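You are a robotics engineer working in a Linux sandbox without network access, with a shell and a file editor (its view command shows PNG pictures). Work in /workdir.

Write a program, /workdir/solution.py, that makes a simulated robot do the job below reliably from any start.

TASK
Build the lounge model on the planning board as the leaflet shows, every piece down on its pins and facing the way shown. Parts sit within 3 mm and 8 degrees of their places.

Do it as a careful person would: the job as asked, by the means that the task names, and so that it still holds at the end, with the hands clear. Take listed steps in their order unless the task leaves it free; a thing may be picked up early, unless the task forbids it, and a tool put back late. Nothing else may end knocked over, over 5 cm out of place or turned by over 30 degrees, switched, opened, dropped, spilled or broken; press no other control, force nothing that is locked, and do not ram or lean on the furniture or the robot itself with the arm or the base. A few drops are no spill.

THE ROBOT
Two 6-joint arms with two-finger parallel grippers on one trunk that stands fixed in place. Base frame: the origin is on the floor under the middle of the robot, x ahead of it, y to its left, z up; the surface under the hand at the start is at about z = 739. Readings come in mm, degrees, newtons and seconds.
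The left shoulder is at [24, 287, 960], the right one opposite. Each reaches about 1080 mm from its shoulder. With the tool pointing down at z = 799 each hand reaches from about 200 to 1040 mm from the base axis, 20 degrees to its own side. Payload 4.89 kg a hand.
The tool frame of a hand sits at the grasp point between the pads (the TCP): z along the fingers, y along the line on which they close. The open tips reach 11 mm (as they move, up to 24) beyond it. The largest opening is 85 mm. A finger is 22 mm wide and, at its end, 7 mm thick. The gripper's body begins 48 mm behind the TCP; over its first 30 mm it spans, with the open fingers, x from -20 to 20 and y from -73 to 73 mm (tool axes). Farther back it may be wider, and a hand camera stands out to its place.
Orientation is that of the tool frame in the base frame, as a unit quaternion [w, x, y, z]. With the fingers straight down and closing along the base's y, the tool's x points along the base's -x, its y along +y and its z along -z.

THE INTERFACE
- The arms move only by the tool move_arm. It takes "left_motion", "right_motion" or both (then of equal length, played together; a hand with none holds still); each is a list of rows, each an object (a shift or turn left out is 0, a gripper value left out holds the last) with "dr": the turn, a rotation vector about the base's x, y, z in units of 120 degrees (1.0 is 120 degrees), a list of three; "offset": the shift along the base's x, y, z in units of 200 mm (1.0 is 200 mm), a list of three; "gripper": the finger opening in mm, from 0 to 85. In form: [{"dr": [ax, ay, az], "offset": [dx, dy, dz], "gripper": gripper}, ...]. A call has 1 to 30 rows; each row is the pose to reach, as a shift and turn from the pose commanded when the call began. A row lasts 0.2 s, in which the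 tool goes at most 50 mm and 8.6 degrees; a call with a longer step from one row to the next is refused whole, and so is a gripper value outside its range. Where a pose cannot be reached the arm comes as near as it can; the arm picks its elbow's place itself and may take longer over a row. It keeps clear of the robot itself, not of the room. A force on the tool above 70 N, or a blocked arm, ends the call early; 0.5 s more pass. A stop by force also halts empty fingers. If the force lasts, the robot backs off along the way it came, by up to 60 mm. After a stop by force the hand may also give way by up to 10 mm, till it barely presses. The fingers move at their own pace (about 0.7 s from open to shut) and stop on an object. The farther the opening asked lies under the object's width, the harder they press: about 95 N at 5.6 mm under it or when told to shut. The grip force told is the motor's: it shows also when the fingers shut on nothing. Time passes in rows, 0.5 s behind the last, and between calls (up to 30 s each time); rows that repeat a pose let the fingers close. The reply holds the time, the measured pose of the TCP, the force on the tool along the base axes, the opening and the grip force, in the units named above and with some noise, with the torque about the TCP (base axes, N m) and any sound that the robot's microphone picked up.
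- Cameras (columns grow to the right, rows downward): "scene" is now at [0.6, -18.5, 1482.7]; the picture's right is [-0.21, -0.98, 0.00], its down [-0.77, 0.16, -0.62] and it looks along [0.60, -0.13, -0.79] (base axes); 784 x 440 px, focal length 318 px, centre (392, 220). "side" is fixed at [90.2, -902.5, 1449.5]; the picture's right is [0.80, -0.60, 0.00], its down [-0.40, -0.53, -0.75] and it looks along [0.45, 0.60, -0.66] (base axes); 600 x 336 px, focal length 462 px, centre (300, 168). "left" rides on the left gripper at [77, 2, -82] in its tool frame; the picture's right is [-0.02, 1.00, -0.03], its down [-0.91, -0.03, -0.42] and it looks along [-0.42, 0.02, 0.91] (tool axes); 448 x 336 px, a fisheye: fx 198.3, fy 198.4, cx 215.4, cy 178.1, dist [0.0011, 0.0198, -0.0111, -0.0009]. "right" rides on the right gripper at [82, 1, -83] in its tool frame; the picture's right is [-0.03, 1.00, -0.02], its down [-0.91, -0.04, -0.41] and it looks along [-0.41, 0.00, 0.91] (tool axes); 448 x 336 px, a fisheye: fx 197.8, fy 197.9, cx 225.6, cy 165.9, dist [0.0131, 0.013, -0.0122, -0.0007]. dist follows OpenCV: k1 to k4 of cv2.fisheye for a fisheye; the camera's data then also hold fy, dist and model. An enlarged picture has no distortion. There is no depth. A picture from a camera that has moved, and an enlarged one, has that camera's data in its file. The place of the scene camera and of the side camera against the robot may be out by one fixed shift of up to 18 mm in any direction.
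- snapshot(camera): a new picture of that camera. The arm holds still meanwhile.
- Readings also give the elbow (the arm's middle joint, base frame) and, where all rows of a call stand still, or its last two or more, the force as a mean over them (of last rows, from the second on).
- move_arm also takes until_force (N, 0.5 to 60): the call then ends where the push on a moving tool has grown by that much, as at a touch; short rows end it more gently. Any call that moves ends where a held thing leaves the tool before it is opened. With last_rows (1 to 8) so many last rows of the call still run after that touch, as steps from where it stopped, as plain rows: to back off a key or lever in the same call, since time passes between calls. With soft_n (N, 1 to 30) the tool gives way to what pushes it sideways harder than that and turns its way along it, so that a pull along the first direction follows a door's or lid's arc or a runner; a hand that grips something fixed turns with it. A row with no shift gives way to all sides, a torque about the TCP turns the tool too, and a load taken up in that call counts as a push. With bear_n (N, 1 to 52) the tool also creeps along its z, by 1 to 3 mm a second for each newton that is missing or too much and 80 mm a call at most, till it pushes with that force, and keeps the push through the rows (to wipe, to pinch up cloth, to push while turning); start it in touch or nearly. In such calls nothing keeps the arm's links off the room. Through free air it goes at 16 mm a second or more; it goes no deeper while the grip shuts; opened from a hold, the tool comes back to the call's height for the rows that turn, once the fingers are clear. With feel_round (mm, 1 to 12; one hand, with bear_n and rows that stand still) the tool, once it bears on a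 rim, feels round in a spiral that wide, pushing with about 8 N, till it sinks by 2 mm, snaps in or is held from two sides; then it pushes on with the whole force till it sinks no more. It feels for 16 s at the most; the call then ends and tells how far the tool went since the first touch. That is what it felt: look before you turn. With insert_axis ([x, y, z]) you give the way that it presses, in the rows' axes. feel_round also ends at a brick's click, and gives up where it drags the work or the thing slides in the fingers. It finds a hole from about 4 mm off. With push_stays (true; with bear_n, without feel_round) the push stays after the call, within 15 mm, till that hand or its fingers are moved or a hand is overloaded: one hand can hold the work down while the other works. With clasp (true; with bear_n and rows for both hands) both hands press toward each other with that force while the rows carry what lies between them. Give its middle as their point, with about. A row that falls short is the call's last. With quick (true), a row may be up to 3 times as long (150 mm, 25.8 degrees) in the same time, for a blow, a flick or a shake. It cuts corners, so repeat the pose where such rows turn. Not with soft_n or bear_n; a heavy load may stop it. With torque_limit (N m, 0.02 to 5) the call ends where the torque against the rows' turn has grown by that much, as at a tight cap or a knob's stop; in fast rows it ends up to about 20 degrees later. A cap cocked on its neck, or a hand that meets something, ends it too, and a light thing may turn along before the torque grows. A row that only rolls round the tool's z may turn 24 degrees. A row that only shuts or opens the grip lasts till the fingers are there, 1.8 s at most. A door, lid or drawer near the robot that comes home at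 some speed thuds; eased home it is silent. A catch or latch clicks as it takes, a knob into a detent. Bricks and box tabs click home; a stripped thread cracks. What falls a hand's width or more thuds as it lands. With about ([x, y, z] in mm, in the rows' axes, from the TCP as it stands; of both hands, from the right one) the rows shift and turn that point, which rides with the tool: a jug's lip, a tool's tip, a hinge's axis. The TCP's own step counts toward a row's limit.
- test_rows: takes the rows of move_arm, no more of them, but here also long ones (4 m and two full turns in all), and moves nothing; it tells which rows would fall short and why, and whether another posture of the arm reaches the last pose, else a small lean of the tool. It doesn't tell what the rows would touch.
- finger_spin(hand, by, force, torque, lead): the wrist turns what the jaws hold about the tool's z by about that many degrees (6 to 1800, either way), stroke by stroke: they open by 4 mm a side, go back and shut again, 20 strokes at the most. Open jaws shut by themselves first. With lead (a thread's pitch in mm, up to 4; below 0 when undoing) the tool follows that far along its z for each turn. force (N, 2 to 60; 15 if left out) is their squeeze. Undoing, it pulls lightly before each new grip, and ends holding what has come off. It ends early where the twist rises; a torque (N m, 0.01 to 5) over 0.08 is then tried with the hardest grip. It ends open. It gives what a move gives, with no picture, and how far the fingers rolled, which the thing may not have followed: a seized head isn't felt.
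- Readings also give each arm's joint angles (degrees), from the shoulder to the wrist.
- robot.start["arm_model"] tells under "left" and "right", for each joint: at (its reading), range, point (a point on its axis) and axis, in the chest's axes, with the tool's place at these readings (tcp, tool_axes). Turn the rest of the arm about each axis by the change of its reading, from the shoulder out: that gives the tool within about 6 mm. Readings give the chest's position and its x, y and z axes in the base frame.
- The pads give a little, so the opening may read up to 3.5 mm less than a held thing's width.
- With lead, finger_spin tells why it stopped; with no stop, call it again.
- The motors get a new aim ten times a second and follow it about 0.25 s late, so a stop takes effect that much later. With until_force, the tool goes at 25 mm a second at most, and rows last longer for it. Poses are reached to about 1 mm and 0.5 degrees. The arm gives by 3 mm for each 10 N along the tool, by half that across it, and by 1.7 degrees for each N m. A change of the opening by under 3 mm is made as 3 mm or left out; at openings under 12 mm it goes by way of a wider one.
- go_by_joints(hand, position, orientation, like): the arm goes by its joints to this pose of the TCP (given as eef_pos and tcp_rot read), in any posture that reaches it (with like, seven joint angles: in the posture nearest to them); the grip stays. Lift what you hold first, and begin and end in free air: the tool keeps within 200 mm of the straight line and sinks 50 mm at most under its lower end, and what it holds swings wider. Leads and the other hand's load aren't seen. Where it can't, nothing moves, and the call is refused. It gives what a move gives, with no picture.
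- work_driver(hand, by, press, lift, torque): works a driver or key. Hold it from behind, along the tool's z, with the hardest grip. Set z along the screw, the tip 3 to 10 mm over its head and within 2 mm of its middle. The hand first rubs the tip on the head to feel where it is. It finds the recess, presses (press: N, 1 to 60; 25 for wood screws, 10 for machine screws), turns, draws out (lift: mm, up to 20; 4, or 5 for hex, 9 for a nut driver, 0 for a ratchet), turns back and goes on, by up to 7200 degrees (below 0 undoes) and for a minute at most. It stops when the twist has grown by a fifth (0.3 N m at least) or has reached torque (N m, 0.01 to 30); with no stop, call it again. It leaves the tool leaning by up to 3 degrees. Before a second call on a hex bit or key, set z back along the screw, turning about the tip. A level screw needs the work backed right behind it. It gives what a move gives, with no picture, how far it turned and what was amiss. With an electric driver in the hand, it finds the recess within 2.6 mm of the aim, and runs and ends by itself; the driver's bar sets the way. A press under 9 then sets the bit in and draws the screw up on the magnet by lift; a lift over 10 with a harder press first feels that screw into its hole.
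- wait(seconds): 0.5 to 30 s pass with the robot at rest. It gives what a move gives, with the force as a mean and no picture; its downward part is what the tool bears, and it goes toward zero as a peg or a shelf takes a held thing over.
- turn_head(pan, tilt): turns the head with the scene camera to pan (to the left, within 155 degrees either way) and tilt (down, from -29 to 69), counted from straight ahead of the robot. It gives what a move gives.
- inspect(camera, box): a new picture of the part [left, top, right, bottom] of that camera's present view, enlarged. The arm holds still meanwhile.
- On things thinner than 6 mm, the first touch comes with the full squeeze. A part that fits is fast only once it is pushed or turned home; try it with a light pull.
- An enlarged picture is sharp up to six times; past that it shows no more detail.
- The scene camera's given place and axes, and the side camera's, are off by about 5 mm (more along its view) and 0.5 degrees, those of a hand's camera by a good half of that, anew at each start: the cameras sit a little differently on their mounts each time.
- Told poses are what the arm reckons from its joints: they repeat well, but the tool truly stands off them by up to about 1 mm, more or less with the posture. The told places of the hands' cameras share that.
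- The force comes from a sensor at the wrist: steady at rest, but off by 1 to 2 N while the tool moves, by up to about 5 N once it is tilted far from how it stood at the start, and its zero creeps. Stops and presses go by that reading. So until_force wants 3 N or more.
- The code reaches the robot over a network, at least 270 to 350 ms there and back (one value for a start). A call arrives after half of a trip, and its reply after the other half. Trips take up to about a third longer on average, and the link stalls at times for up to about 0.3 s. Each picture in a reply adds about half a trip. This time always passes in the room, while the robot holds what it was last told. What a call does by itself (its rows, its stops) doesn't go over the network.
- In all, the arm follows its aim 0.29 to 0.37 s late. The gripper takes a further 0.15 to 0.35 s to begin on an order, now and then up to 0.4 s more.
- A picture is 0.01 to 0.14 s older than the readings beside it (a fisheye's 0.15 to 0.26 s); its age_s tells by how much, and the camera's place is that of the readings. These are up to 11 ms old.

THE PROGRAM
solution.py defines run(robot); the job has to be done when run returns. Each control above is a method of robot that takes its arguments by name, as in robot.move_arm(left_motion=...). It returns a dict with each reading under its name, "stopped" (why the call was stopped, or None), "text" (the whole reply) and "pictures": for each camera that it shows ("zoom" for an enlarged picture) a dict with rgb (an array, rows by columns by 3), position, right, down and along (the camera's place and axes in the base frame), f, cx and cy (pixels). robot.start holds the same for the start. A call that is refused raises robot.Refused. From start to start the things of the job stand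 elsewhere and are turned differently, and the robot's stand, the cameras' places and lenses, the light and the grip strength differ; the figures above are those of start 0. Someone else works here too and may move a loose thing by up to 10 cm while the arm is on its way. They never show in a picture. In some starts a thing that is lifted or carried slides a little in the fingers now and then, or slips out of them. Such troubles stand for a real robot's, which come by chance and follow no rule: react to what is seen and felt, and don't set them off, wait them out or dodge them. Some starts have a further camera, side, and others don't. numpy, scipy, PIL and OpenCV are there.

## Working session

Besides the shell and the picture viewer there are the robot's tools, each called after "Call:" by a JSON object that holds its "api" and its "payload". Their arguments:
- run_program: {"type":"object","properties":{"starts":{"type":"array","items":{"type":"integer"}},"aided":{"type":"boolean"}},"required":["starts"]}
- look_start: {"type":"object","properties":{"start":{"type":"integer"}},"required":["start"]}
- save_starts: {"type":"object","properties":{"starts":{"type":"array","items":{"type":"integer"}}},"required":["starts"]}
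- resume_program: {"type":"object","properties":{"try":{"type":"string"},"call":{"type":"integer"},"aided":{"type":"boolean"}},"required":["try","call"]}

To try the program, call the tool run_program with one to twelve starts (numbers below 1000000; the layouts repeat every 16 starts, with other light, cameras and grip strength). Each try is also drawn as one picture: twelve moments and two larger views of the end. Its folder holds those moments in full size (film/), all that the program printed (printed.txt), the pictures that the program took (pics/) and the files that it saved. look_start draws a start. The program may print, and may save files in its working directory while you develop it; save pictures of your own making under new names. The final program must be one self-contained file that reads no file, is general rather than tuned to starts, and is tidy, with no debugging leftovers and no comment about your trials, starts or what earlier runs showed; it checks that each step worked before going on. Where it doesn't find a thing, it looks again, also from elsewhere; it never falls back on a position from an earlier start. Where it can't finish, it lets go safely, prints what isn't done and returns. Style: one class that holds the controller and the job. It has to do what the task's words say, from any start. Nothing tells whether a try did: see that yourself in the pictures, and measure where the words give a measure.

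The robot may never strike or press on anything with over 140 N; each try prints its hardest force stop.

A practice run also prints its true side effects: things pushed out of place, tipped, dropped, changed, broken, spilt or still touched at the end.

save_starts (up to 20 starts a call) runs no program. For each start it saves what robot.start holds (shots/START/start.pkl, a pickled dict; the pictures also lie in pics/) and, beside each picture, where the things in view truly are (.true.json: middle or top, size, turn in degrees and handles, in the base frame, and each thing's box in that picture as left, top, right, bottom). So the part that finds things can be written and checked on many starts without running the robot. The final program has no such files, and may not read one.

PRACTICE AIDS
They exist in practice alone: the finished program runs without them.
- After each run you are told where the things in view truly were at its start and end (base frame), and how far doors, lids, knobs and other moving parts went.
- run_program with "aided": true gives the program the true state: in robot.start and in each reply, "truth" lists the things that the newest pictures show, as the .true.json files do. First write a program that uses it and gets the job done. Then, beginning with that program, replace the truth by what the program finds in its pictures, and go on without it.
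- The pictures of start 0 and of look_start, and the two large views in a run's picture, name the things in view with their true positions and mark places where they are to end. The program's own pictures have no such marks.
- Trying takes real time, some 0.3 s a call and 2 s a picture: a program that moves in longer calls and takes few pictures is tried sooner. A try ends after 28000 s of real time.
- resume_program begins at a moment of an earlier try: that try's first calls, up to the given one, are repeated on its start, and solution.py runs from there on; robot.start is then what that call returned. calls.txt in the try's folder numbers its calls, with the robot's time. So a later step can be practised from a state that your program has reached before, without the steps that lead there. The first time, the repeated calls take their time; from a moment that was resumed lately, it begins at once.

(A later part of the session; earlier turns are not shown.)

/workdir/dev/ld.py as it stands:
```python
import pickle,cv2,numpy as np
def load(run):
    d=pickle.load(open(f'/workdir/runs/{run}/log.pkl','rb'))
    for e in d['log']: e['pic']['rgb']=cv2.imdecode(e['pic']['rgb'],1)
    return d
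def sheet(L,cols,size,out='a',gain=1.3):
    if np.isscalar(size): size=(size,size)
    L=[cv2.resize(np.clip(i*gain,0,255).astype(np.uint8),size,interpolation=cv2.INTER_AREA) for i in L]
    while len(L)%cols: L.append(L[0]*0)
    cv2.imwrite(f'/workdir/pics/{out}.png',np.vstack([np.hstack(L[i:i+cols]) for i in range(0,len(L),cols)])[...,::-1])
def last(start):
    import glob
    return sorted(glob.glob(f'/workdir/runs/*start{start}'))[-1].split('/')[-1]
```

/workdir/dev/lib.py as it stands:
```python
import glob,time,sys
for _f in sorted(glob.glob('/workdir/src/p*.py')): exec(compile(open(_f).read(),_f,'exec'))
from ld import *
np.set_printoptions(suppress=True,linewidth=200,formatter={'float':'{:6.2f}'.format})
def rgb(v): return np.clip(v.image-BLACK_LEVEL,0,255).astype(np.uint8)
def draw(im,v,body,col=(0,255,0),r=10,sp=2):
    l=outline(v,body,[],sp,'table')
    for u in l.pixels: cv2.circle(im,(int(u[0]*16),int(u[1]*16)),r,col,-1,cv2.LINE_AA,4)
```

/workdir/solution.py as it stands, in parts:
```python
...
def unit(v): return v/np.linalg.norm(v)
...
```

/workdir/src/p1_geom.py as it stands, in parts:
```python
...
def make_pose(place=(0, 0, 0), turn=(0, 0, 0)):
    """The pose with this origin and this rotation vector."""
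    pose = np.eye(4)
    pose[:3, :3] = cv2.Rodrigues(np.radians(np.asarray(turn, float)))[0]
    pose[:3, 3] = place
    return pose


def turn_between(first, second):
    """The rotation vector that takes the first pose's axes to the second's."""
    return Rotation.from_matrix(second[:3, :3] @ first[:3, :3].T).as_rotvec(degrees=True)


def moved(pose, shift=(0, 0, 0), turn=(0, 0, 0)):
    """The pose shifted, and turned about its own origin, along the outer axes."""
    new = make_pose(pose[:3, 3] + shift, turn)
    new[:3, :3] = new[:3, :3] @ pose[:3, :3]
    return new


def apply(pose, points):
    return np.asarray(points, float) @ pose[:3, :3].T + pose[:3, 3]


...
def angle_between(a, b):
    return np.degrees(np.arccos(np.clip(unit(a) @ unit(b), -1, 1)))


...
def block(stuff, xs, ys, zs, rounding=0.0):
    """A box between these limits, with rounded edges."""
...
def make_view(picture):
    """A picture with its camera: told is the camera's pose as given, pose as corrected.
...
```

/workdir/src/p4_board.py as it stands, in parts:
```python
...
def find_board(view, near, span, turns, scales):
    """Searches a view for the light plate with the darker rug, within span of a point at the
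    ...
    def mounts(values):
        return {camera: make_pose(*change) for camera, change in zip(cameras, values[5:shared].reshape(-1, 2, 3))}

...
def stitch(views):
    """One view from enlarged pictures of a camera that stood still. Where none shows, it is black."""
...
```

View /workdir/pics/a.png

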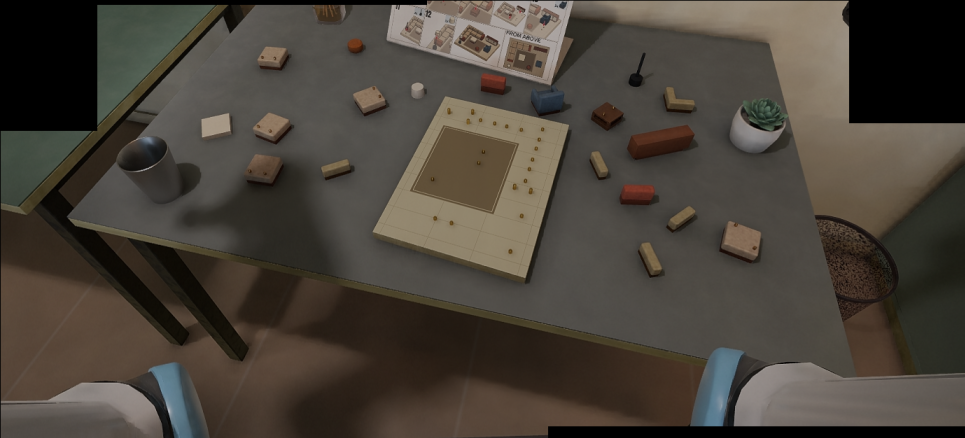

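View /workdir/start0/pics/000_scene.png

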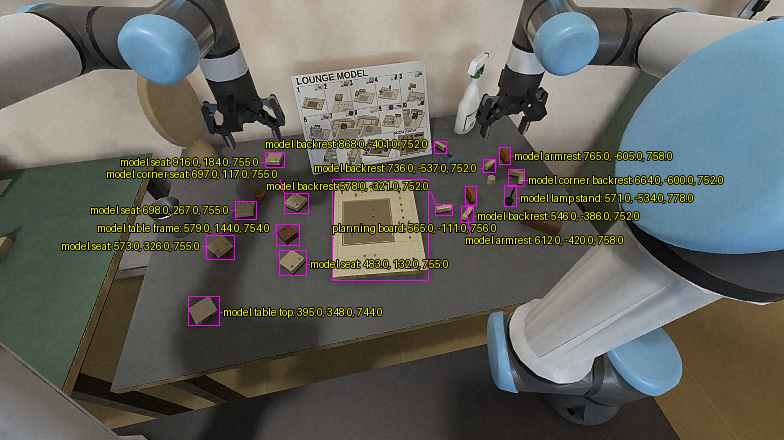

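```bash
cd /workdir && cat solution.py | sed -n 75,140p; cat dump2.py; cat shots/0/pics/000_scene.true.json | head -c 1500; echo; ls shots/0 shots/0/pics; python3 -c "
import pickle
d=pickle.load(open('shots/0/start.pkl','rb'))
print(d.keys()); print(d['arm_model'])"
```

```text
        return s.keep(h,r['pictures']['zoom'],tag,r)
    def snap(s,h,tag=''):
        r=s.r.snapshot(camera=h)
        if h=='scene': s.scene=r['pictures'][h]
        return s.keep(h,r['pictures'][h],tag,r)
    def park(s,h):
        P,R=s.cmd[h]
        if P[2]<1000: s.go(h,[min(P[0],700),P[1],1050])
        s.go(h,[430,450*SIDE[h],1200],down(0))
    def save(s): pickle.dump(dict(log=s.log,truth=s.r.start.get('truth')),open('log.pkl','wb'))
def tip(w): return 11+np.sqrt(57.5**2-(w/2-5.6)**2)-44
def run(robot):
    b=B(robot); b.v=False
    for h in SIDE: b.park(h)
    def W(x,y,z): return np.array([564.8,-111.26,759])+rot([0,0,1],173.31)@np.array([x,y,z])*.9895
    def pick(h,x,y,yaw,w,gap):
        R=down(yaw); z=739.2+gap+tip(w)
        b.go(h,[x,y,880],R,g=w+12); b.go(h,[x,y,z],step=15); r=b.go(h,g=max(w-6,0),hold=2); b.go(h,[x,y,900])
        return gap+tip(w)
    def put(h,n,at,yaw,dz,w,offs,F=8):
        R=down(173.31+yaw); P=W(*at)+[0,0,dz]
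        b.go(h,[*P[:2],900],R)
        for o in offs:
            Q=P+R@np.array([*o,0]); r0=b.go(h,Q+[0,0,16],step=8); e=Q+[0,0,16]-b.pose(h)[0]; 
            r0=b.go(h,Q+e+[0,0,16],hold=1); e1=Q+[0,0,16]-b.pose(h)[0]; F0=np.array(r0[h+'_wrist_force'])
            r=b.go(h,Q+e-[0,0,4],step=2,until_force=F)
            print(n,o,'e',e.round(1),e1.round(1),'at',(R.T@(b.pose(h)[0]-P)).round(1),'F',(R.T@(r[h+'_wrist_force']-F0)).round(1),[k for k in r if 'sound' in k or 'hear' in k])
        b.go(h,g=w+10,hold=2); b.go(h,[*P[:2],900]); b.zoom(h,W(*at),45,n)
    dz=pick('left',697.7,117,140.8-180,49.5,8)
    put('left','cseat',(-125,80,0),-180,dz,49.5,[(0,0),(1,0),(1.5,0),(2,0),(2.5,0),(3.5,0),(-1.5,0),(-2.5,0),(0,1.5),(0,2.5),(0,-1.5),(0,-2.5),(0,0)])
    dz=pick('left',483.5,132.1,134.1-180,49.5,8)
    put('left','seat',(-73.5,80,0),-180,dz,49.5,[(0,0)])
    dz=pick('left',579.9,143.8,-144.5+180,41.5,4)
    put('left','frame',(-35,-8,0),-180,dz,41.5,[(0,0)])
    dz=pick('left',395,348.2,30.4,51.5,2)
    put('left','top',(-35,-8,23),-180,dz,51.5,[(0,0),(1.5,0),(0,0)])
    b.park('left')
    dz=pick('right',578.2,-321,91.8,15,8)
    put('right','back',(-73.5,97.5,25),-180,dz,15,[(0,0),(1.5,0),(0,1.5),(0,0)])
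    dz=pick('right',611.7,-419.3,1.2,16,27)
    put('right','arm',(12.5,80,0),-90,dz,16,[(0,0),(1.5,0),(0,1.5),(0,0)])
    dz=pick('right',570.9,-533.3,0,6,35)
    put('right','lamp',(-126,-102,0),-180,dz,6,[(0,0),(1.5,0),(0,1.5),(0,0)])
    dz=pick('right',671.1,-516.1,0,27,3)
    put('right','shade',(-126,-102,66),-180,dz,27,[(0,0)])
    b.save()
import json,glob,pickle,sys,os
import numpy as np
for s in sorted(map(int,os.listdir('shots')),key=lambda s:(s%16,s)):
    th={}
    for f in glob.glob(f'shots/{s}/pics/*.true.json'):
        for t in json.load(open(f))['things']: th[(t['name'],tuple(t['centre']))]=t
    T=list(th.values()); b=[t for t in T if 'board' in t['name']][0]
    C=np.array([t['centre'] for t in T if t is not b])
    D=np.linalg.norm(C[:,None,:2]-C[None,:,:2],axis=2)+np.eye(len(C))*999
    d=pickle.load(open(f'shots/{s}/start.pkl','rb'))
    print(s,len(T),b['centre'],b['size'],b['yaw'],'tilt',max(t['tilt'] for t in T),C.min(0)[:2],C.max(0)[:2],int(D.min()),'side' in d['pictures'],d['pictures']['scene']['f'],d['pictures']['scene']['position'].round(),d['head pan, tilt'],[round(x) for x in d['left_eef_pos']+d['right_eef_pos']])
{"time_s": 0.0, "things": [{"name": "planning board", "centre": [565.0, -111.0, 756.0], "size": [336.0, 247.0, 34.0], "yaw": 173.0, "tilt": 0, "foot_top_z": [739.0, 773.0], "box": [332, 179, 428, 280]}, {"name": "model seat", "centre": [483.0, 132.0, 755.0], "size": [49.0, 49.0, 31.0], "yaw": 134.0, "tilt": 0, "foot_top_z": [739.0, 770.0], "box": [279, 250, 306, 275]}, {"name": "model backrest", "centre": [736.0, -537.0, 752.0], "size": [48.0, 15.0, 25.0], "yaw": 123.0, "tilt": 0, "foot_top_z": [739.0, 764.0], "box": [483, 159, 495, 172]}, {"name": "model seat", "centre": [573.0, 326.0, 755.0], "size": [49.0, 49.0, 31.0], "yaw":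 131.0, "tilt": 0, "foot_top_z": [739.0, 770.0], "box": [206, 235, 234, 259]}, {"name": "model corner backrest", "centre": [664.0, -600.0, 752.0], "size": [49.0, 49.0, 25.0], "yaw": 149.0, "tilt": 0, "foot_top_z": [739.0, 764.0], "box": [508, 169, 524, 186]}, {"name": "model backrest", "centre": [578.0, -321.0, 752.0], "size": [48.0, 15.0, 25.0], "yaw": 92.0, "tilt": 0, "foot_top_z": [739.0, 764.0], "box": [435, 204, 452, 215]}, {"name": "model seat", "centre": [916.0, 184.0, 755.0], "size": [49.0, 49.0, 31.0], "yaw": 75.0, "tilt": 0, "foot_top_z": [739.0, 770.0], "box": [265, 152, 284, 167]}, {"name": "model backrest", "centre": [546.0, -386.0, 752.0], "size": [48.0, 15.0, 25.0], "yaw": 133.0, "tilt": 0, "foot_top_z": [739.0, 764.0], "box": [461, 206, 473, 222]}, {"name": "model table top", "centre": [395.0, 348.0, 744.0], "size": [51.0, 51.0, 10.0], 
shots/0:
pics
start.pkl

shots/0/pics:
000_left.json
000_left.png
000_left.true.json
000_right.json
000_right.png
000_right.true.json
000_scene.json
000_scene.png
000_scene.true.json
000_side.json
000_side.png
000_side.true.json
dict_keys(['stopped', 'text', 'clock', 'left_eef_pos', 'left_tcp_rot', 'left_wrist_force', 'left_wrist_torque', 'left_grip_width', 'left_grasp_force', 'left_joint angles', 'left_elbow', 'right_eef_pos', 'right_tcp_rot', 'right_wrist_force', 'right_wrist_torque', 'right_grip_width', 'right_grasp_force', 'right_joint angles', 'right_elbow', 'chest position', 'chest axes', 'head pan, tilt', 'pictures', 'arm_model'])
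{'left': {'at': [14.95, 15.18, 0.0, 84.73, 100.07, 90.05, 14.88], 'range': [[-170.0, 170.0], [-95.0, 112.0], [0.0, 0.0], [2.0, 164.0], [-66.0, 273.0], [-170.0, 170.0], [-175.0, 175.0]], 'point': [[60.0, 420.0, 0.0], [24.4, 286.7, 0.0], [24.4, 286.7, 0.0], [165.8, 384.5, 410.2], [538.8, 284.9, 342.7], [506.1, 162.2, 342.7], [603.0, 136.5, 242.9]], 'axis': [[0.0, 0.0, -1.0], [0.2579, 0.9662, 0.0], [0.0, 0.0, 0.0], [0.2579, 0.9662, 0.0], [-0.2579, -0.9662, 0.0], [0.9662, -0.2579, 0.0027], [-0.0028, -0.0002, 1.0]], 'slides': [False, False, False, False, False, False, False], 'tcp': [603.4, 136.5, 100.9], 'tool_axes': [[-1.0, 0.0011, -0.0028], [0.0011, 1.0, 0.0002], [0.0028, 0.0002, -1.0]]}, 'right': {'at': [-15.48, -2.21, 0.0, 106.42, 104.18, 90.0, -15.46], 'range': [[-170.0, 170.0], [-95.0, 112.0], [0.0, 0.0], [2.0, 164.0], [-66.0, 273.0], [-170.0, 170.0], [-175.0, 175.0]], 'point': [[60.0, -420.0, 0.0], [96.8, -287.0, 0.0], [96.8, -287.0, 0.0], [46.1, -408.9, 424.7], [412.3, -510.3, 328.5], [446.2, -387.9, 328.5], [542.5, -414.5, 228.4]], 'axis': [[0.0, 0.0, 1.0], [0.2668, 0.9637, 0.0], [0.0, 0.0, 0.0], [0.2668, 0.9637, 0.0], [-0.2668, -0.9637, 0.0], [-0.9637, 0.2668, 0.0006], [-0.0005, 0.0002, -1.0]], 'slides': [False, False, False, False, False, False, False], 'tcp': [542.5, -414.5, 86.4], 'tool_axes': [[-1.0, 0.0002, 0.0005], [0.0002, 1.0, 0.0002], [-0.0005, 0.0002, -1.0]]}}
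```

```bash
cd /workdir && df -h . | tail -1; ls runs/005_start96 runs/005_start96/pics | head -50; du -sh runs/005_start96/*; cat runs/005_start96/pics/$(ls runs/005_start96/pics | grep json | tail -1); head -20 runs/005_start96/calls.txt | cut -c1-200; cd dev; python3 -c "
from ld import *
d=load('005_start97')
for e in d['log']: p=e['pic']; print(e['tag'],e['hand'],p['rgb'].shape,p['f'],p['cx'],p['cy'])
print(d['truth'][:2])
"; grep -n -i -m5 "test_rows\|fall short\|would" ../runs/00[23]*/printed.txt | cut -c1-600
```

```text
/dev/vda        252G  1.8G   80G   3% /
runs/005_start96:
calls.txt
film
film.png
log.pkl
pics
printed.txt
solution.py

runs/005_start96/pics:
000_left.json
000_left.png
000_right.json
000_right.png
000_scene.json
000_scene.png
000_side.json
000_side.png
004_scene.json
004_scene.png
005_zoom.json
005_zoom.png
006_zoom.json
006_zoom.png
007_zoom.json
007_zoom.png
008_zoom.json
008_zoom.png
009_zoom.json
009_zoom.png
012_zoom.json
012_zoom.png
014_zoom.json
014_zoom.png
017_zoom.json
017_zoom.png
020_zoom.json
020_zoom.png
025_zoom.json
025_zoom.png
028_zoom.json
028_zoom.png
031_zoom.json
031_zoom.png
033_zoom.json
033_zoom.png
4.0K	runs/005_start96/calls.txt
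2.8M	runs/005_start96/film
1.4M	runs/005_start96/film.png
4.6M	runs/005_start96/log.pkl
5.7M	runs/005_start96/pics
0	runs/005_start96/printed.txt
8.0K	runs/005_start96/solution.py
{"position": [508.5, -72.8, 950.4], "right": [0.8315, -0.5523, -0.0588], "down": [-0.4759, -0.763, 0.4374], "along": [-0.2865, -0.3357, -0.8974], "f": 276.3, "cx": 210.3, "cy": 286.6, "age_s": 0.197}1 3.2 s move_arm
2 5.4 s move_arm
3 5.7 s snapshot
4 6.2 s inspect
5 6.7 s inspect
6 7.2 s inspect
7 7.6 s inspect
8 8.1 s inspect
9 13.0 s move_arm
10 13.3 s inspect
11 16.7 s move_arm
12 17.1 s inspect
13 22.3 s move_arm
14 22.6 s inspect
15 27.4 s move_arm
16 27.8 s inspect
17 30.0 s move_arm
18 36.6 s move_arm
19 40.2 s move_arm
20 40.5 s inspect
over scene (440, 784, 3) 321.7 392.0 220.0
board scene (440, 784, 3) 1311.7 311.9 391.0
tile scene (440, 784, 3) 849.7 680.1 212.9
tile scene (440, 784, 3) 767.4 90.6 105.0
tile scene (440, 784, 3) 1039.4 608.1 461.3
tile scene (440, 784, 3) 956.9 18.7 353.4
cal left (448, 448, 3) 265.4 225.8 282.4
cal left (448, 448, 3) 265.4 225.8 282.4
cal left (448, 448, 3) 265.4 225.8 282.4
cal left (448, 448, 3) 265.4 225.8 282.4
cal right (448, 448, 3) 258.0 220.7 291.4
cal right (448, 448, 3) 258.0 220.7 291.4
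cal right (448, 448, 3) 258.0 220.7 291.4
cal right (448, 448, 3) 258.0 220.7 291.4
[{'name': 'planning board', 'centre': [715.0, 121.0, 753.0], 'size': [345.0, 254.0, 35.0], 'yaw': -89.0, 'tilt': 0, 'foot_top_z': [736.0, 771.0]}, {'name': 'model seat', 'centre': [747.0, -265.0, 752.0], 'size': [51.0, 51.0, 31.0], 'yaw': 96.0, 'tilt': 0, 'foot_top_z': [736.0, 768.0]}]
```

```bash
cd /workdir && cat > src/p6_arm.py <<'EOF'
# ------------------------------------------------------------------ arms and hands

SIDES = {"left": 1, "right": -1}
UPPER_ARM, FOREARM, WRIST_ASIDE, WRIST_BACK, TOOL_LENGTH = 425, 392, 134, 100, 242
SPANS = (150, 808)  # from the shoulder to the forearm's end
ROLL_LIMIT = 168
ROW_TURN = 8.0
FULL_OPENING = 85


def cross(a, b):
    return np.array([a[1] * b[2] - a[2] * b[1], a[2] * b[0] - a[0] * b[2], a[0] * b[1] - a[1] * b[0]])


def posture(arm, place, way):
    """How the arm stands with the TCP at this place and the fingers pointing this way. Its
    links are given by their two ends and their radius."""
    wrist = place - TOOL_LENGTH * way
    x, y, _ = wrist - arm.shoulder
    bearing = np.arctan2(y, x) + arm.side * np.arcsin(WRIST_ASIDE / max(np.hypot(x, y), WRIST_ASIDE))
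    across = np.array([-np.sin(bearing), np.cos(bearing), 0])
    aside = arm.side * WRIST_ASIDE * across
    neck = unit(cross(way, across))
    knuckle = wrist - WRIST_BACK * neck
    line = knuckle + aside - arm.shoulder
    span = np.linalg.norm(line)
    along = (span ** 2 + UPPER_ARM ** 2 - FOREARM ** 2) / (2 * span)
    rise = np.sqrt(max(UPPER_ARM ** 2 - along ** 2, 0))
    elbow = arm.shoulder + (along * line + rise * cross(line, across)) / span
    links = [(arm.shoulder - aside, elbow - aside, 60), (elbow, knuckle + aside, 45),
             (knuckle + 1.1 * aside, knuckle, 50), (knuckle, wrist, 50), (wrist, place - 125 * way, 42)]
    spare = min(span - SPANS[0], SPANS[1] - span, cross(line, across)[2] - 60, 200 * (0.92 - abs(way @ across)))
    return Record(neck=neck, links=links, spare=spare)


def tool_pose(arm, place, way, roll):
    """The tool's pose; at roll 0 the camera is on the side of the forearm."""
    way = unit(way)
    x = -make_pose(turn=-roll * way)[:3, :3] @ posture(arm, np.asarray(place, float), way).neck
    pose = make_pose(place)
    pose[:3, :3] = np.array([x, cross(way, x), way]).T
    return pose


def roll_of(arm, pose):
    x, _, way, place = pose[:3].T
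    neck = posture(arm, place, way).neck
    return np.degrees(np.arctan2(x @ cross(way, neck), -x @ neck))


def reach_to_spare(arm, pose):
    """How far the pose lies within the arm's limits; below zero it is out of reach."""
    return min(posture(arm, pose[:3, 3], pose[:3, 2]).spare, ROLL_LIMIT - abs(roll_of(arm, pose)))


def glide(arm, start, end, step):
    """Poses, one for each row, along the straight line; the wrist never winds past its stop."""
    ends = [np.r_[pose[:3, 3], pose[:3, 2], roll_of(arm, pose)] for pose in (start, end)]
    count = int(np.linalg.norm(end[:3, 3] - start[:3, 3]) / step) + 1
    while True:
        poses = [tool_pose(arm, state[:3], state[3:6], state[6]) for state in np.linspace(*ends, count + 1)]
        turn = max(np.degrees(np.linalg.norm(a[:3, :3] - b[:3, :3]) / 2 ** 0.5) for a, b in zip(poses, poses[1:]))
        if turn <= ROW_TURN or count > 200:
            return poses[1:]
        count = int(count * turn / ROW_TURN) + 1


def tip_reach(opening):
    """How far the finger tips stand beyond the TCP; they swing on links as they close."""
    return np.sqrt(57.5 ** 2 - (opening / 2 - 5.6) ** 2) - 33


def hand_boxes(opening):
    """The half of the hand at positive y as boxes in the tool's frame: the finger from its tip
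    back, the body, a lug and the camera."""
    half, tip = opening / 2, tip_reach(opening)
    return np.array([[(-11, 11), (half, half + 7), (tip - 38, tip)],
                     [(-11, 11), (half, half + 13), (tip - 40, tip - 6)],
                     [(-20, 20), (half, half + 33), (tip - 70, tip - 40)],
                     [(-20, 20), (-73, 73), (-100, -48)],
                     [(-55, 40), (-30, 30), (-125, -82)],
                     [(0, 106), (-18, 18), (-118, -78)]])


def hand_screen(tool, opening):
    """The fingers and the gripper's body as they stand in a camera's way."""
    boxes = hand_boxes(opening)[:4] + [(-1, 1), (-0.5, 1), (-1, 1)]
    return [block("hand", xs, side * ys[::side], zs) for xs, ys, zs in boxes for side in (1, -1)], tool


def box_distances(points, box):
    """How far the points lie outside a box, given by its limits; below zero for those within."""
    beyond = np.maximum(box[:, 0] - points, points - box[:, 1])
    return np.linalg.norm(np.maximum(beyond, 0), axis=1) + np.minimum(beyond.max(1), 0)


def hand_clearance(points, tool, opening, limit=50):
    """The gap between the hand and the nearest of the points, up to the limit."""
    local = (points - tool[:3, 3]) @ tool[:3, :3]
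    local[:, 1] = np.abs(local[:, 1])
    local = local[(local[:, 2] < tip_reach(opening) + limit) & (local[:, 1] < 76 + limit)]
    for box in hand_boxes(opening):
        near = local[(local[:, 2] < box[2, 1] + limit) & (np.abs(local[:, 0]) < np.abs(box[0]).max() + limit)]
        limit = box_distances(near, box).min(initial=limit)
    return limit


def arm_clearance(points, arm, tool, opening, limit=50):
    """The gap between the whole arm and the nearest of the points, up to the limit."""
    for start, end, radius in posture(arm, tool[:3, 3], tool[:3, 2]).links:
        near = points[points[:, 2] > min(start[2], end[2]) - radius - limit] - start
        share = np.clip(near @ (end - start) / np.sum((end - start) ** 2), 0, 1)
        limit = (np.linalg.norm(near - share[:, None] * (end - start), axis=1) - radius).min(initial=limit)
    return hand_clearance(points, tool, opening, limit)


def zoom_box(lens, way, spread):
    """The part of a camera's picture around a direction in its own axes; spread is the tangent
    of the half angle."""
    size = np.array(lens["rgb"].shape[1::-1])
    if lens.get("model") == "fisheye":
        angle = np.radians(angle_between(way, Z))
        middle = unit(way[:2]) * angle * np.polyval([*lens["dist"][::-1], 1], angle ** 2)
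        half = np.arctan(spread) * np.ones(2)
    else:
        middle, half = way[:2] / way[2], spread * size / size[1]
    half = np.minimum(lens["f"] * half, size / 2)
    middle = np.clip(lens["f"] * middle + (lens["cx"], lens["cy"]), half, size - half)
    return np.clip(np.r_[middle - half, middle + half], 0, np.r_[size, size]).round(1).tolist()


EOF
cat > dev/devtail.py <<'EOF'


# ---- development only
import pickle as _pickle, time as _time


class _Logged:
    def __init__(self, robot):
        self._robot, self.start, self.Refused = robot, robot.start, robot.Refused
        self._file = open("calls.pkl", "wb")
        self._put("start", {}, robot.start)

    def _put(self, name, args, reply):
        if isinstance(reply, dict):
            reply = dict(reply)
            reply["pictures"] = {k: dict(p, rgb=cv2.imencode(".png", p["rgb"], [cv2.IMWRITE_PNG_COMPRESSION, 1])[1])
                                 for k, p in (reply.get("pictures") or {}).items()}
        _pickle.dump((name, args, reply), self._file)
        self._file.flush()

    def __getattr__(self, name):
        def call(**args):
            global _calls
            try:
                reply = getattr(self._robot, name)(**args)
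            except self.Refused as error:
                self._put(name, args, str(error))
                raise
            _calls += 1
            self._put(name, args, reply)
            return reply
        return call


_calls = 0
_notes = None


def note(*words):
    global _notes
    _notes = _notes or open("notes.txt", "w")
    with np.printoptions(precision=2, suppress=True, linewidth=200):
        print(_calls, *["%.2f" % w if isinstance(w, (float, np.floating)) else w for w in words], file=_notes, flush=True)


_run = run


def run(robot):
    began = _time.time(), _time.process_time()
    try:
        _run(_Logged(robot))
    finally:
        print("real %.0f cpu %.0f calls %d" % (_time.time() - began[0], _time.process_time() - began[1], _calls))
EOF
cat > dev/build.py <<'EOF'
import glob,sys,re
text=''.join(open(f).read() for f in sorted(glob.glob('/workdir/src/p*.py')))
if 'final' in sys.argv:
    text=''.join(l for l in text.splitlines(True) if not l.lstrip().startswith('note('))
else:
    for f in sys.argv[1:]: text+='\n\n'+open(f).read()
    text+=open('/workdir/dev/devtail.py').read()
compile(text,'solution.py','exec')
open('/workdir/solution.py','w').write(text.rstrip()+'\n'); print(len(text.splitlines()),'lines')
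EOF
cat > src/p8_job.py <<'EOF'
# --------------------------------------------------------------------------- the job

TABLE_MIDDLE = np.array([680.0, 0.0, 740.0])  # roughly; only for aiming the first pictures


class LoungeBuilder:
    """The robot's controller and the job. A step that fails raises RuntimeError."""

    def __init__(self, robot):
        self.robot = robot
        self.readings = robot.start
        self.lenses = {}
        self.mounts = {camera: np.eye(4) for camera in ("scene", *SIDES)}
        chest = make_pose(robot.start["chest position"])
        self.arms = [Record(name=name, side=side, held=None,
                            shoulder=apply(chest, robot.start["arm_model"][name]["point"][0]))
                     for name, side in SIDES.items()]
        self.room = np.zeros((0, 3))

    # ----- controller

    def reading(self, arm, what):
        return np.asarray(self.readings[f"{arm.name}_{what}"], float)

    def tool(self, arm):
        turn = Rotation.from_quat(np.roll(self.reading(arm, "tcp_rot"), -1))
        return make_pose(self.reading(arm, "eef_pos"), turn.as_rotvec(degrees=True))

    def follow(self, arm, poses, opening=None, **options):
        """Runs the tool through the poses. Returns why it was stopped, or None."""
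        grip = {} if opening is None else {"gripper": float(np.clip(opening, 0, FULL_OPENING))}
        for part in np.array_split(poses, -(-len(poses) // 30)):
            start = self.tool(arm)
            rows = [{"offset": ((pose - start)[:3, 3] / 200).tolist(),
                     "dr": (turn_between(start, pose) / 120).tolist(), **grip} for pose in part]
            self.readings = self.robot.move_arm(**{f"{arm.name}_motion": rows}, **options)
            if self.readings["stopped"]:
                note("STOP", self.readings["stopped"])
                return self.readings["stopped"]
        return None

    def move(self, arm, *stops, step=40, opening=None):
        """Moves through free air by way of the stops, and comes to rest at the last."""
        stops = [self.tool(arm), *stops]
        poses = [pose for start, end in zip(stops, stops[1:]) for pose in glide(arm, start, end, step)]
        stopped = self.follow(arm, poses + poses[-1:], opening)
        if stopped:
            raise RuntimeError(f"the {arm.name} arm was stopped: {stopped}")
        if np.linalg.norm((self.tool(arm) - stops[-1])[:3, 3]) > 8:
            raise RuntimeError(f"the {arm.name} arm fell short")

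    def parking_pose(self, arm):
        return tool_pose(arm, arm.shoulder + (300, arm.side * 200, 280), -Z, 0)

    # ----- cameras

    def picture(self, camera, box):
        view = make_view(self.robot.inspect(camera=camera, box=box)["pictures"]["zoom"])
        view.camera, view.pose = camera, view.told @ self.mounts[camera]
        view.screens = [hand_screen(self.tool(arm), self.reading(arm, "grip_width"))
                        for arm in self.arms if arm.name == camera]
        return view

    def look(self, arm, point, radius):
        """An enlarged view of a point's surroundings from that hand, or without one from the head."""
        camera, eye = (arm.name, self.tool(arm) @ arm.eye) if arm else ("scene", self.head)
        way = apply(np.linalg.inv(eye @ self.mounts[camera]), point)
        return self.picture(camera, zoom_box(self.lenses[camera], way, radius / np.linalg.norm(way)))

    def overview(self):
        """The whole table from the head, pieced together from enlarged pictures."""
        size = np.array(self.lenses["scene"]["rgb"].shape[1::-1] * 2)
        return stitch([self.picture("scene", (size * (left, top, left + 0.34, top + 0.34)).round().tolist())
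                       for top in (0.17, 0.49) for left in (0.01, 0.33, 0.65)])

    def vantage(self, arm, target, offset, roll=0):
        """The tool's pose with the camera at this offset from the target and looking at it. Where that
        is out of reach or near an obstacle, the camera swings round toward the arm's own side."""
        distance = np.linalg.norm(offset)
        for _ in range(25):
            pose = tool_pose(arm, target + offset, -offset, roll) @ make_pose(turn=10 * Y)
            pose = pose @ make_pose(-arm.eye[:3, 3])
            if reach_to_spare(arm, pose) > 0 and arm_clearance(self.room, arm, pose, FULL_OPENING) > 40:
                return pose
            offset = offset + 25 * unit(self.parking_pose(arm)[:3, 3] - 250 * arm.side * Y - target - offset)
            offset = unit(offset) * max(distance, np.linalg.norm(offset))
        return None

    # ----- getting to know the work

    def open_eyes(self):
        """Takes the hands out of the way and turns the head to the table."""
        for arm in self.arms:
            parked = self.parking_pose(arm)
            self.move(arm, moved(self.tool(arm), Z * (parked - self.tool(arm))[2, 3]), parked, opening=FULL_OPENING)
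        self.robot.turn_head(pan=0, tilt=50)
        for camera in self.mounts:
            self.lenses[camera] = self.robot.snapshot(camera=camera)["pictures"][camera]
        self.head = make_view(self.lenses["scene"]).told
        for arm in self.arms:
            arm.eye = np.linalg.inv(self.tool(arm)) @ make_view(self.lenses[arm.name]).told


EOF
cat > dev/probe9.py <<'EOF'
def run(robot):
    b = LoungeBuilder(robot); b.open_eyes()
    pan = b.overview()
    m, g = find_board(pan, TABLE_MIDDLE + 20 * Z, 450, np.arange(0, 360, 2.5), np.arange(.87, 1.16, .025))
    c = g[:3, 3]
    for arm in b.arms:
        s = np.array([1, arm.side, 1])
        for eye, target in (((380, 480, 1330), (520, 680, 850)), ((480, 300, 1330), (900, 300, 850))):
            target = s * target
            pose = b.vantage(arm, target, s * eye - target)
            for shift in ((0, 0, 0), (0, -70 * arm.side, 0), (-70, 0, 0)):
                p = pose @ make_pose(shift)
                b.move(arm, p); b.look(arm, target + (p - pose)[:3, 3], 650); note("stereo", arm.name)
        back = unit((arm.shoulder - c) * [1, 1, 0])
        for dist, slant, swing, roll in ((420, 10, 0, 0), (350, 35, 70, 90), (250, 15, 0, 160), (260, 40, 0, 0), (350, 35, -70, -90), (240, 15, 0, -100)):
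            off = dist * make_pose(turn=swing * Z)[:3, :3] @ (Z * np.cos(np.radians(slant)) + back * np.sin(np.radians(slant)))
            pose = b.vantage(arm, c, off, roll)
            if pose is None: note("none"); continue
            try: b.move(arm, pose)
            except RuntimeError as e: print(e); continue
            b.look(arm, c, 240); note("cal", arm.name, (pose @ arm.eye)[:3, 3] - c, off, roll, b.reading(arm, "joint angles")[6], roll_of(arm,pose))
        b.move(arm, b.parking_pose(arm))
    if abs(c[0] - 565) < 25 and c[1] < -90:
        arm = b.arms[0]
        for roll in (0, 160):
            for way in (-Z, unit([-1, 0, -2])):
                T = b.tool(arm)
                P = [tool_pose(arm, (x, 350, 760), way, roll) for x in range(480, 200, -20)]
                r = robot.test_rows(left_motion=[{"offset": ((p - T)[:3, 3] / 200).tolist(), "dr": (turn_between(T, p) / 120).tolist()} for p in P])
                note(roll, way, [int(posture(arm, p[:3, 3], way).spare) for p in P], r["text"][:900])
EOF
python3 dev/build.py dev/probe9.py && cd dev && python3 -c "
from lib import *
for s,n in((1,'left'),(-1,'right')):
    a=Record(side=s,shoulder=np.array([60,420.*s,960]))
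    P=make_pose([603.4,136.7,1060.9] if s>0 else [542.4,-414.5,1046.4],180*Y); print(roll_of(a,P),posture(a,P[:3,3],-Z), np.abs(tool_pose(a,P[:3,3],-Z,roll_of(a,P))-P).max())
    print(posture(a,a.shoulder+(300,s*200,280),-Z).spare)
"
```

```text
855 lines
14.904635889423844 namespace(neck=array([  0.97,  -0.26,   0.00]), links=[(array([ 25.53, 290.51, 960.00]), array([133.55, 261.76, 1370.04]), 60), (array([168.02, 391.25, 1370.04]), array([541.23, 291.91, 1302.90]), 45), (array([544.68, 304.86, 1302.90]), array([506.76, 162.42, 1302.90]), 50), (array([506.76, 162.42, 1302.90]), array([603.40, 136.70, 1302.90]), 50), (array([603.40, 136.70, 1302.90]), array([603.40, 136.70, 1185.90]), 42)], spare=np.float64(184.0)) 1.2246467991473532e-16
174.72974173204273
15.473323916489035 namespace(neck=array([  0.96,  -0.27,   0.00]), links=[(array([ 95.75, -290.86, 960.00]), array([ 79.80, -286.44, 1384.68]), 60), (array([ 44.05, -415.59, 1384.68]), array([410.27, -516.96, 1288.40]), 45), (array([406.70, -529.88, 1288.40]), array([446.02, -387.82, 1288.40]), 50), (array([446.02, -387.82, 1288.40]), array([542.40, -414.50, 1288.40]), 50), (array([542.40, -414.50, 1288.40]), array([542.40, -414.50, 1171.40]), 42)], spare=np.float64(184.0)) 1.2246467991473532e-16
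174.72974173204273
```

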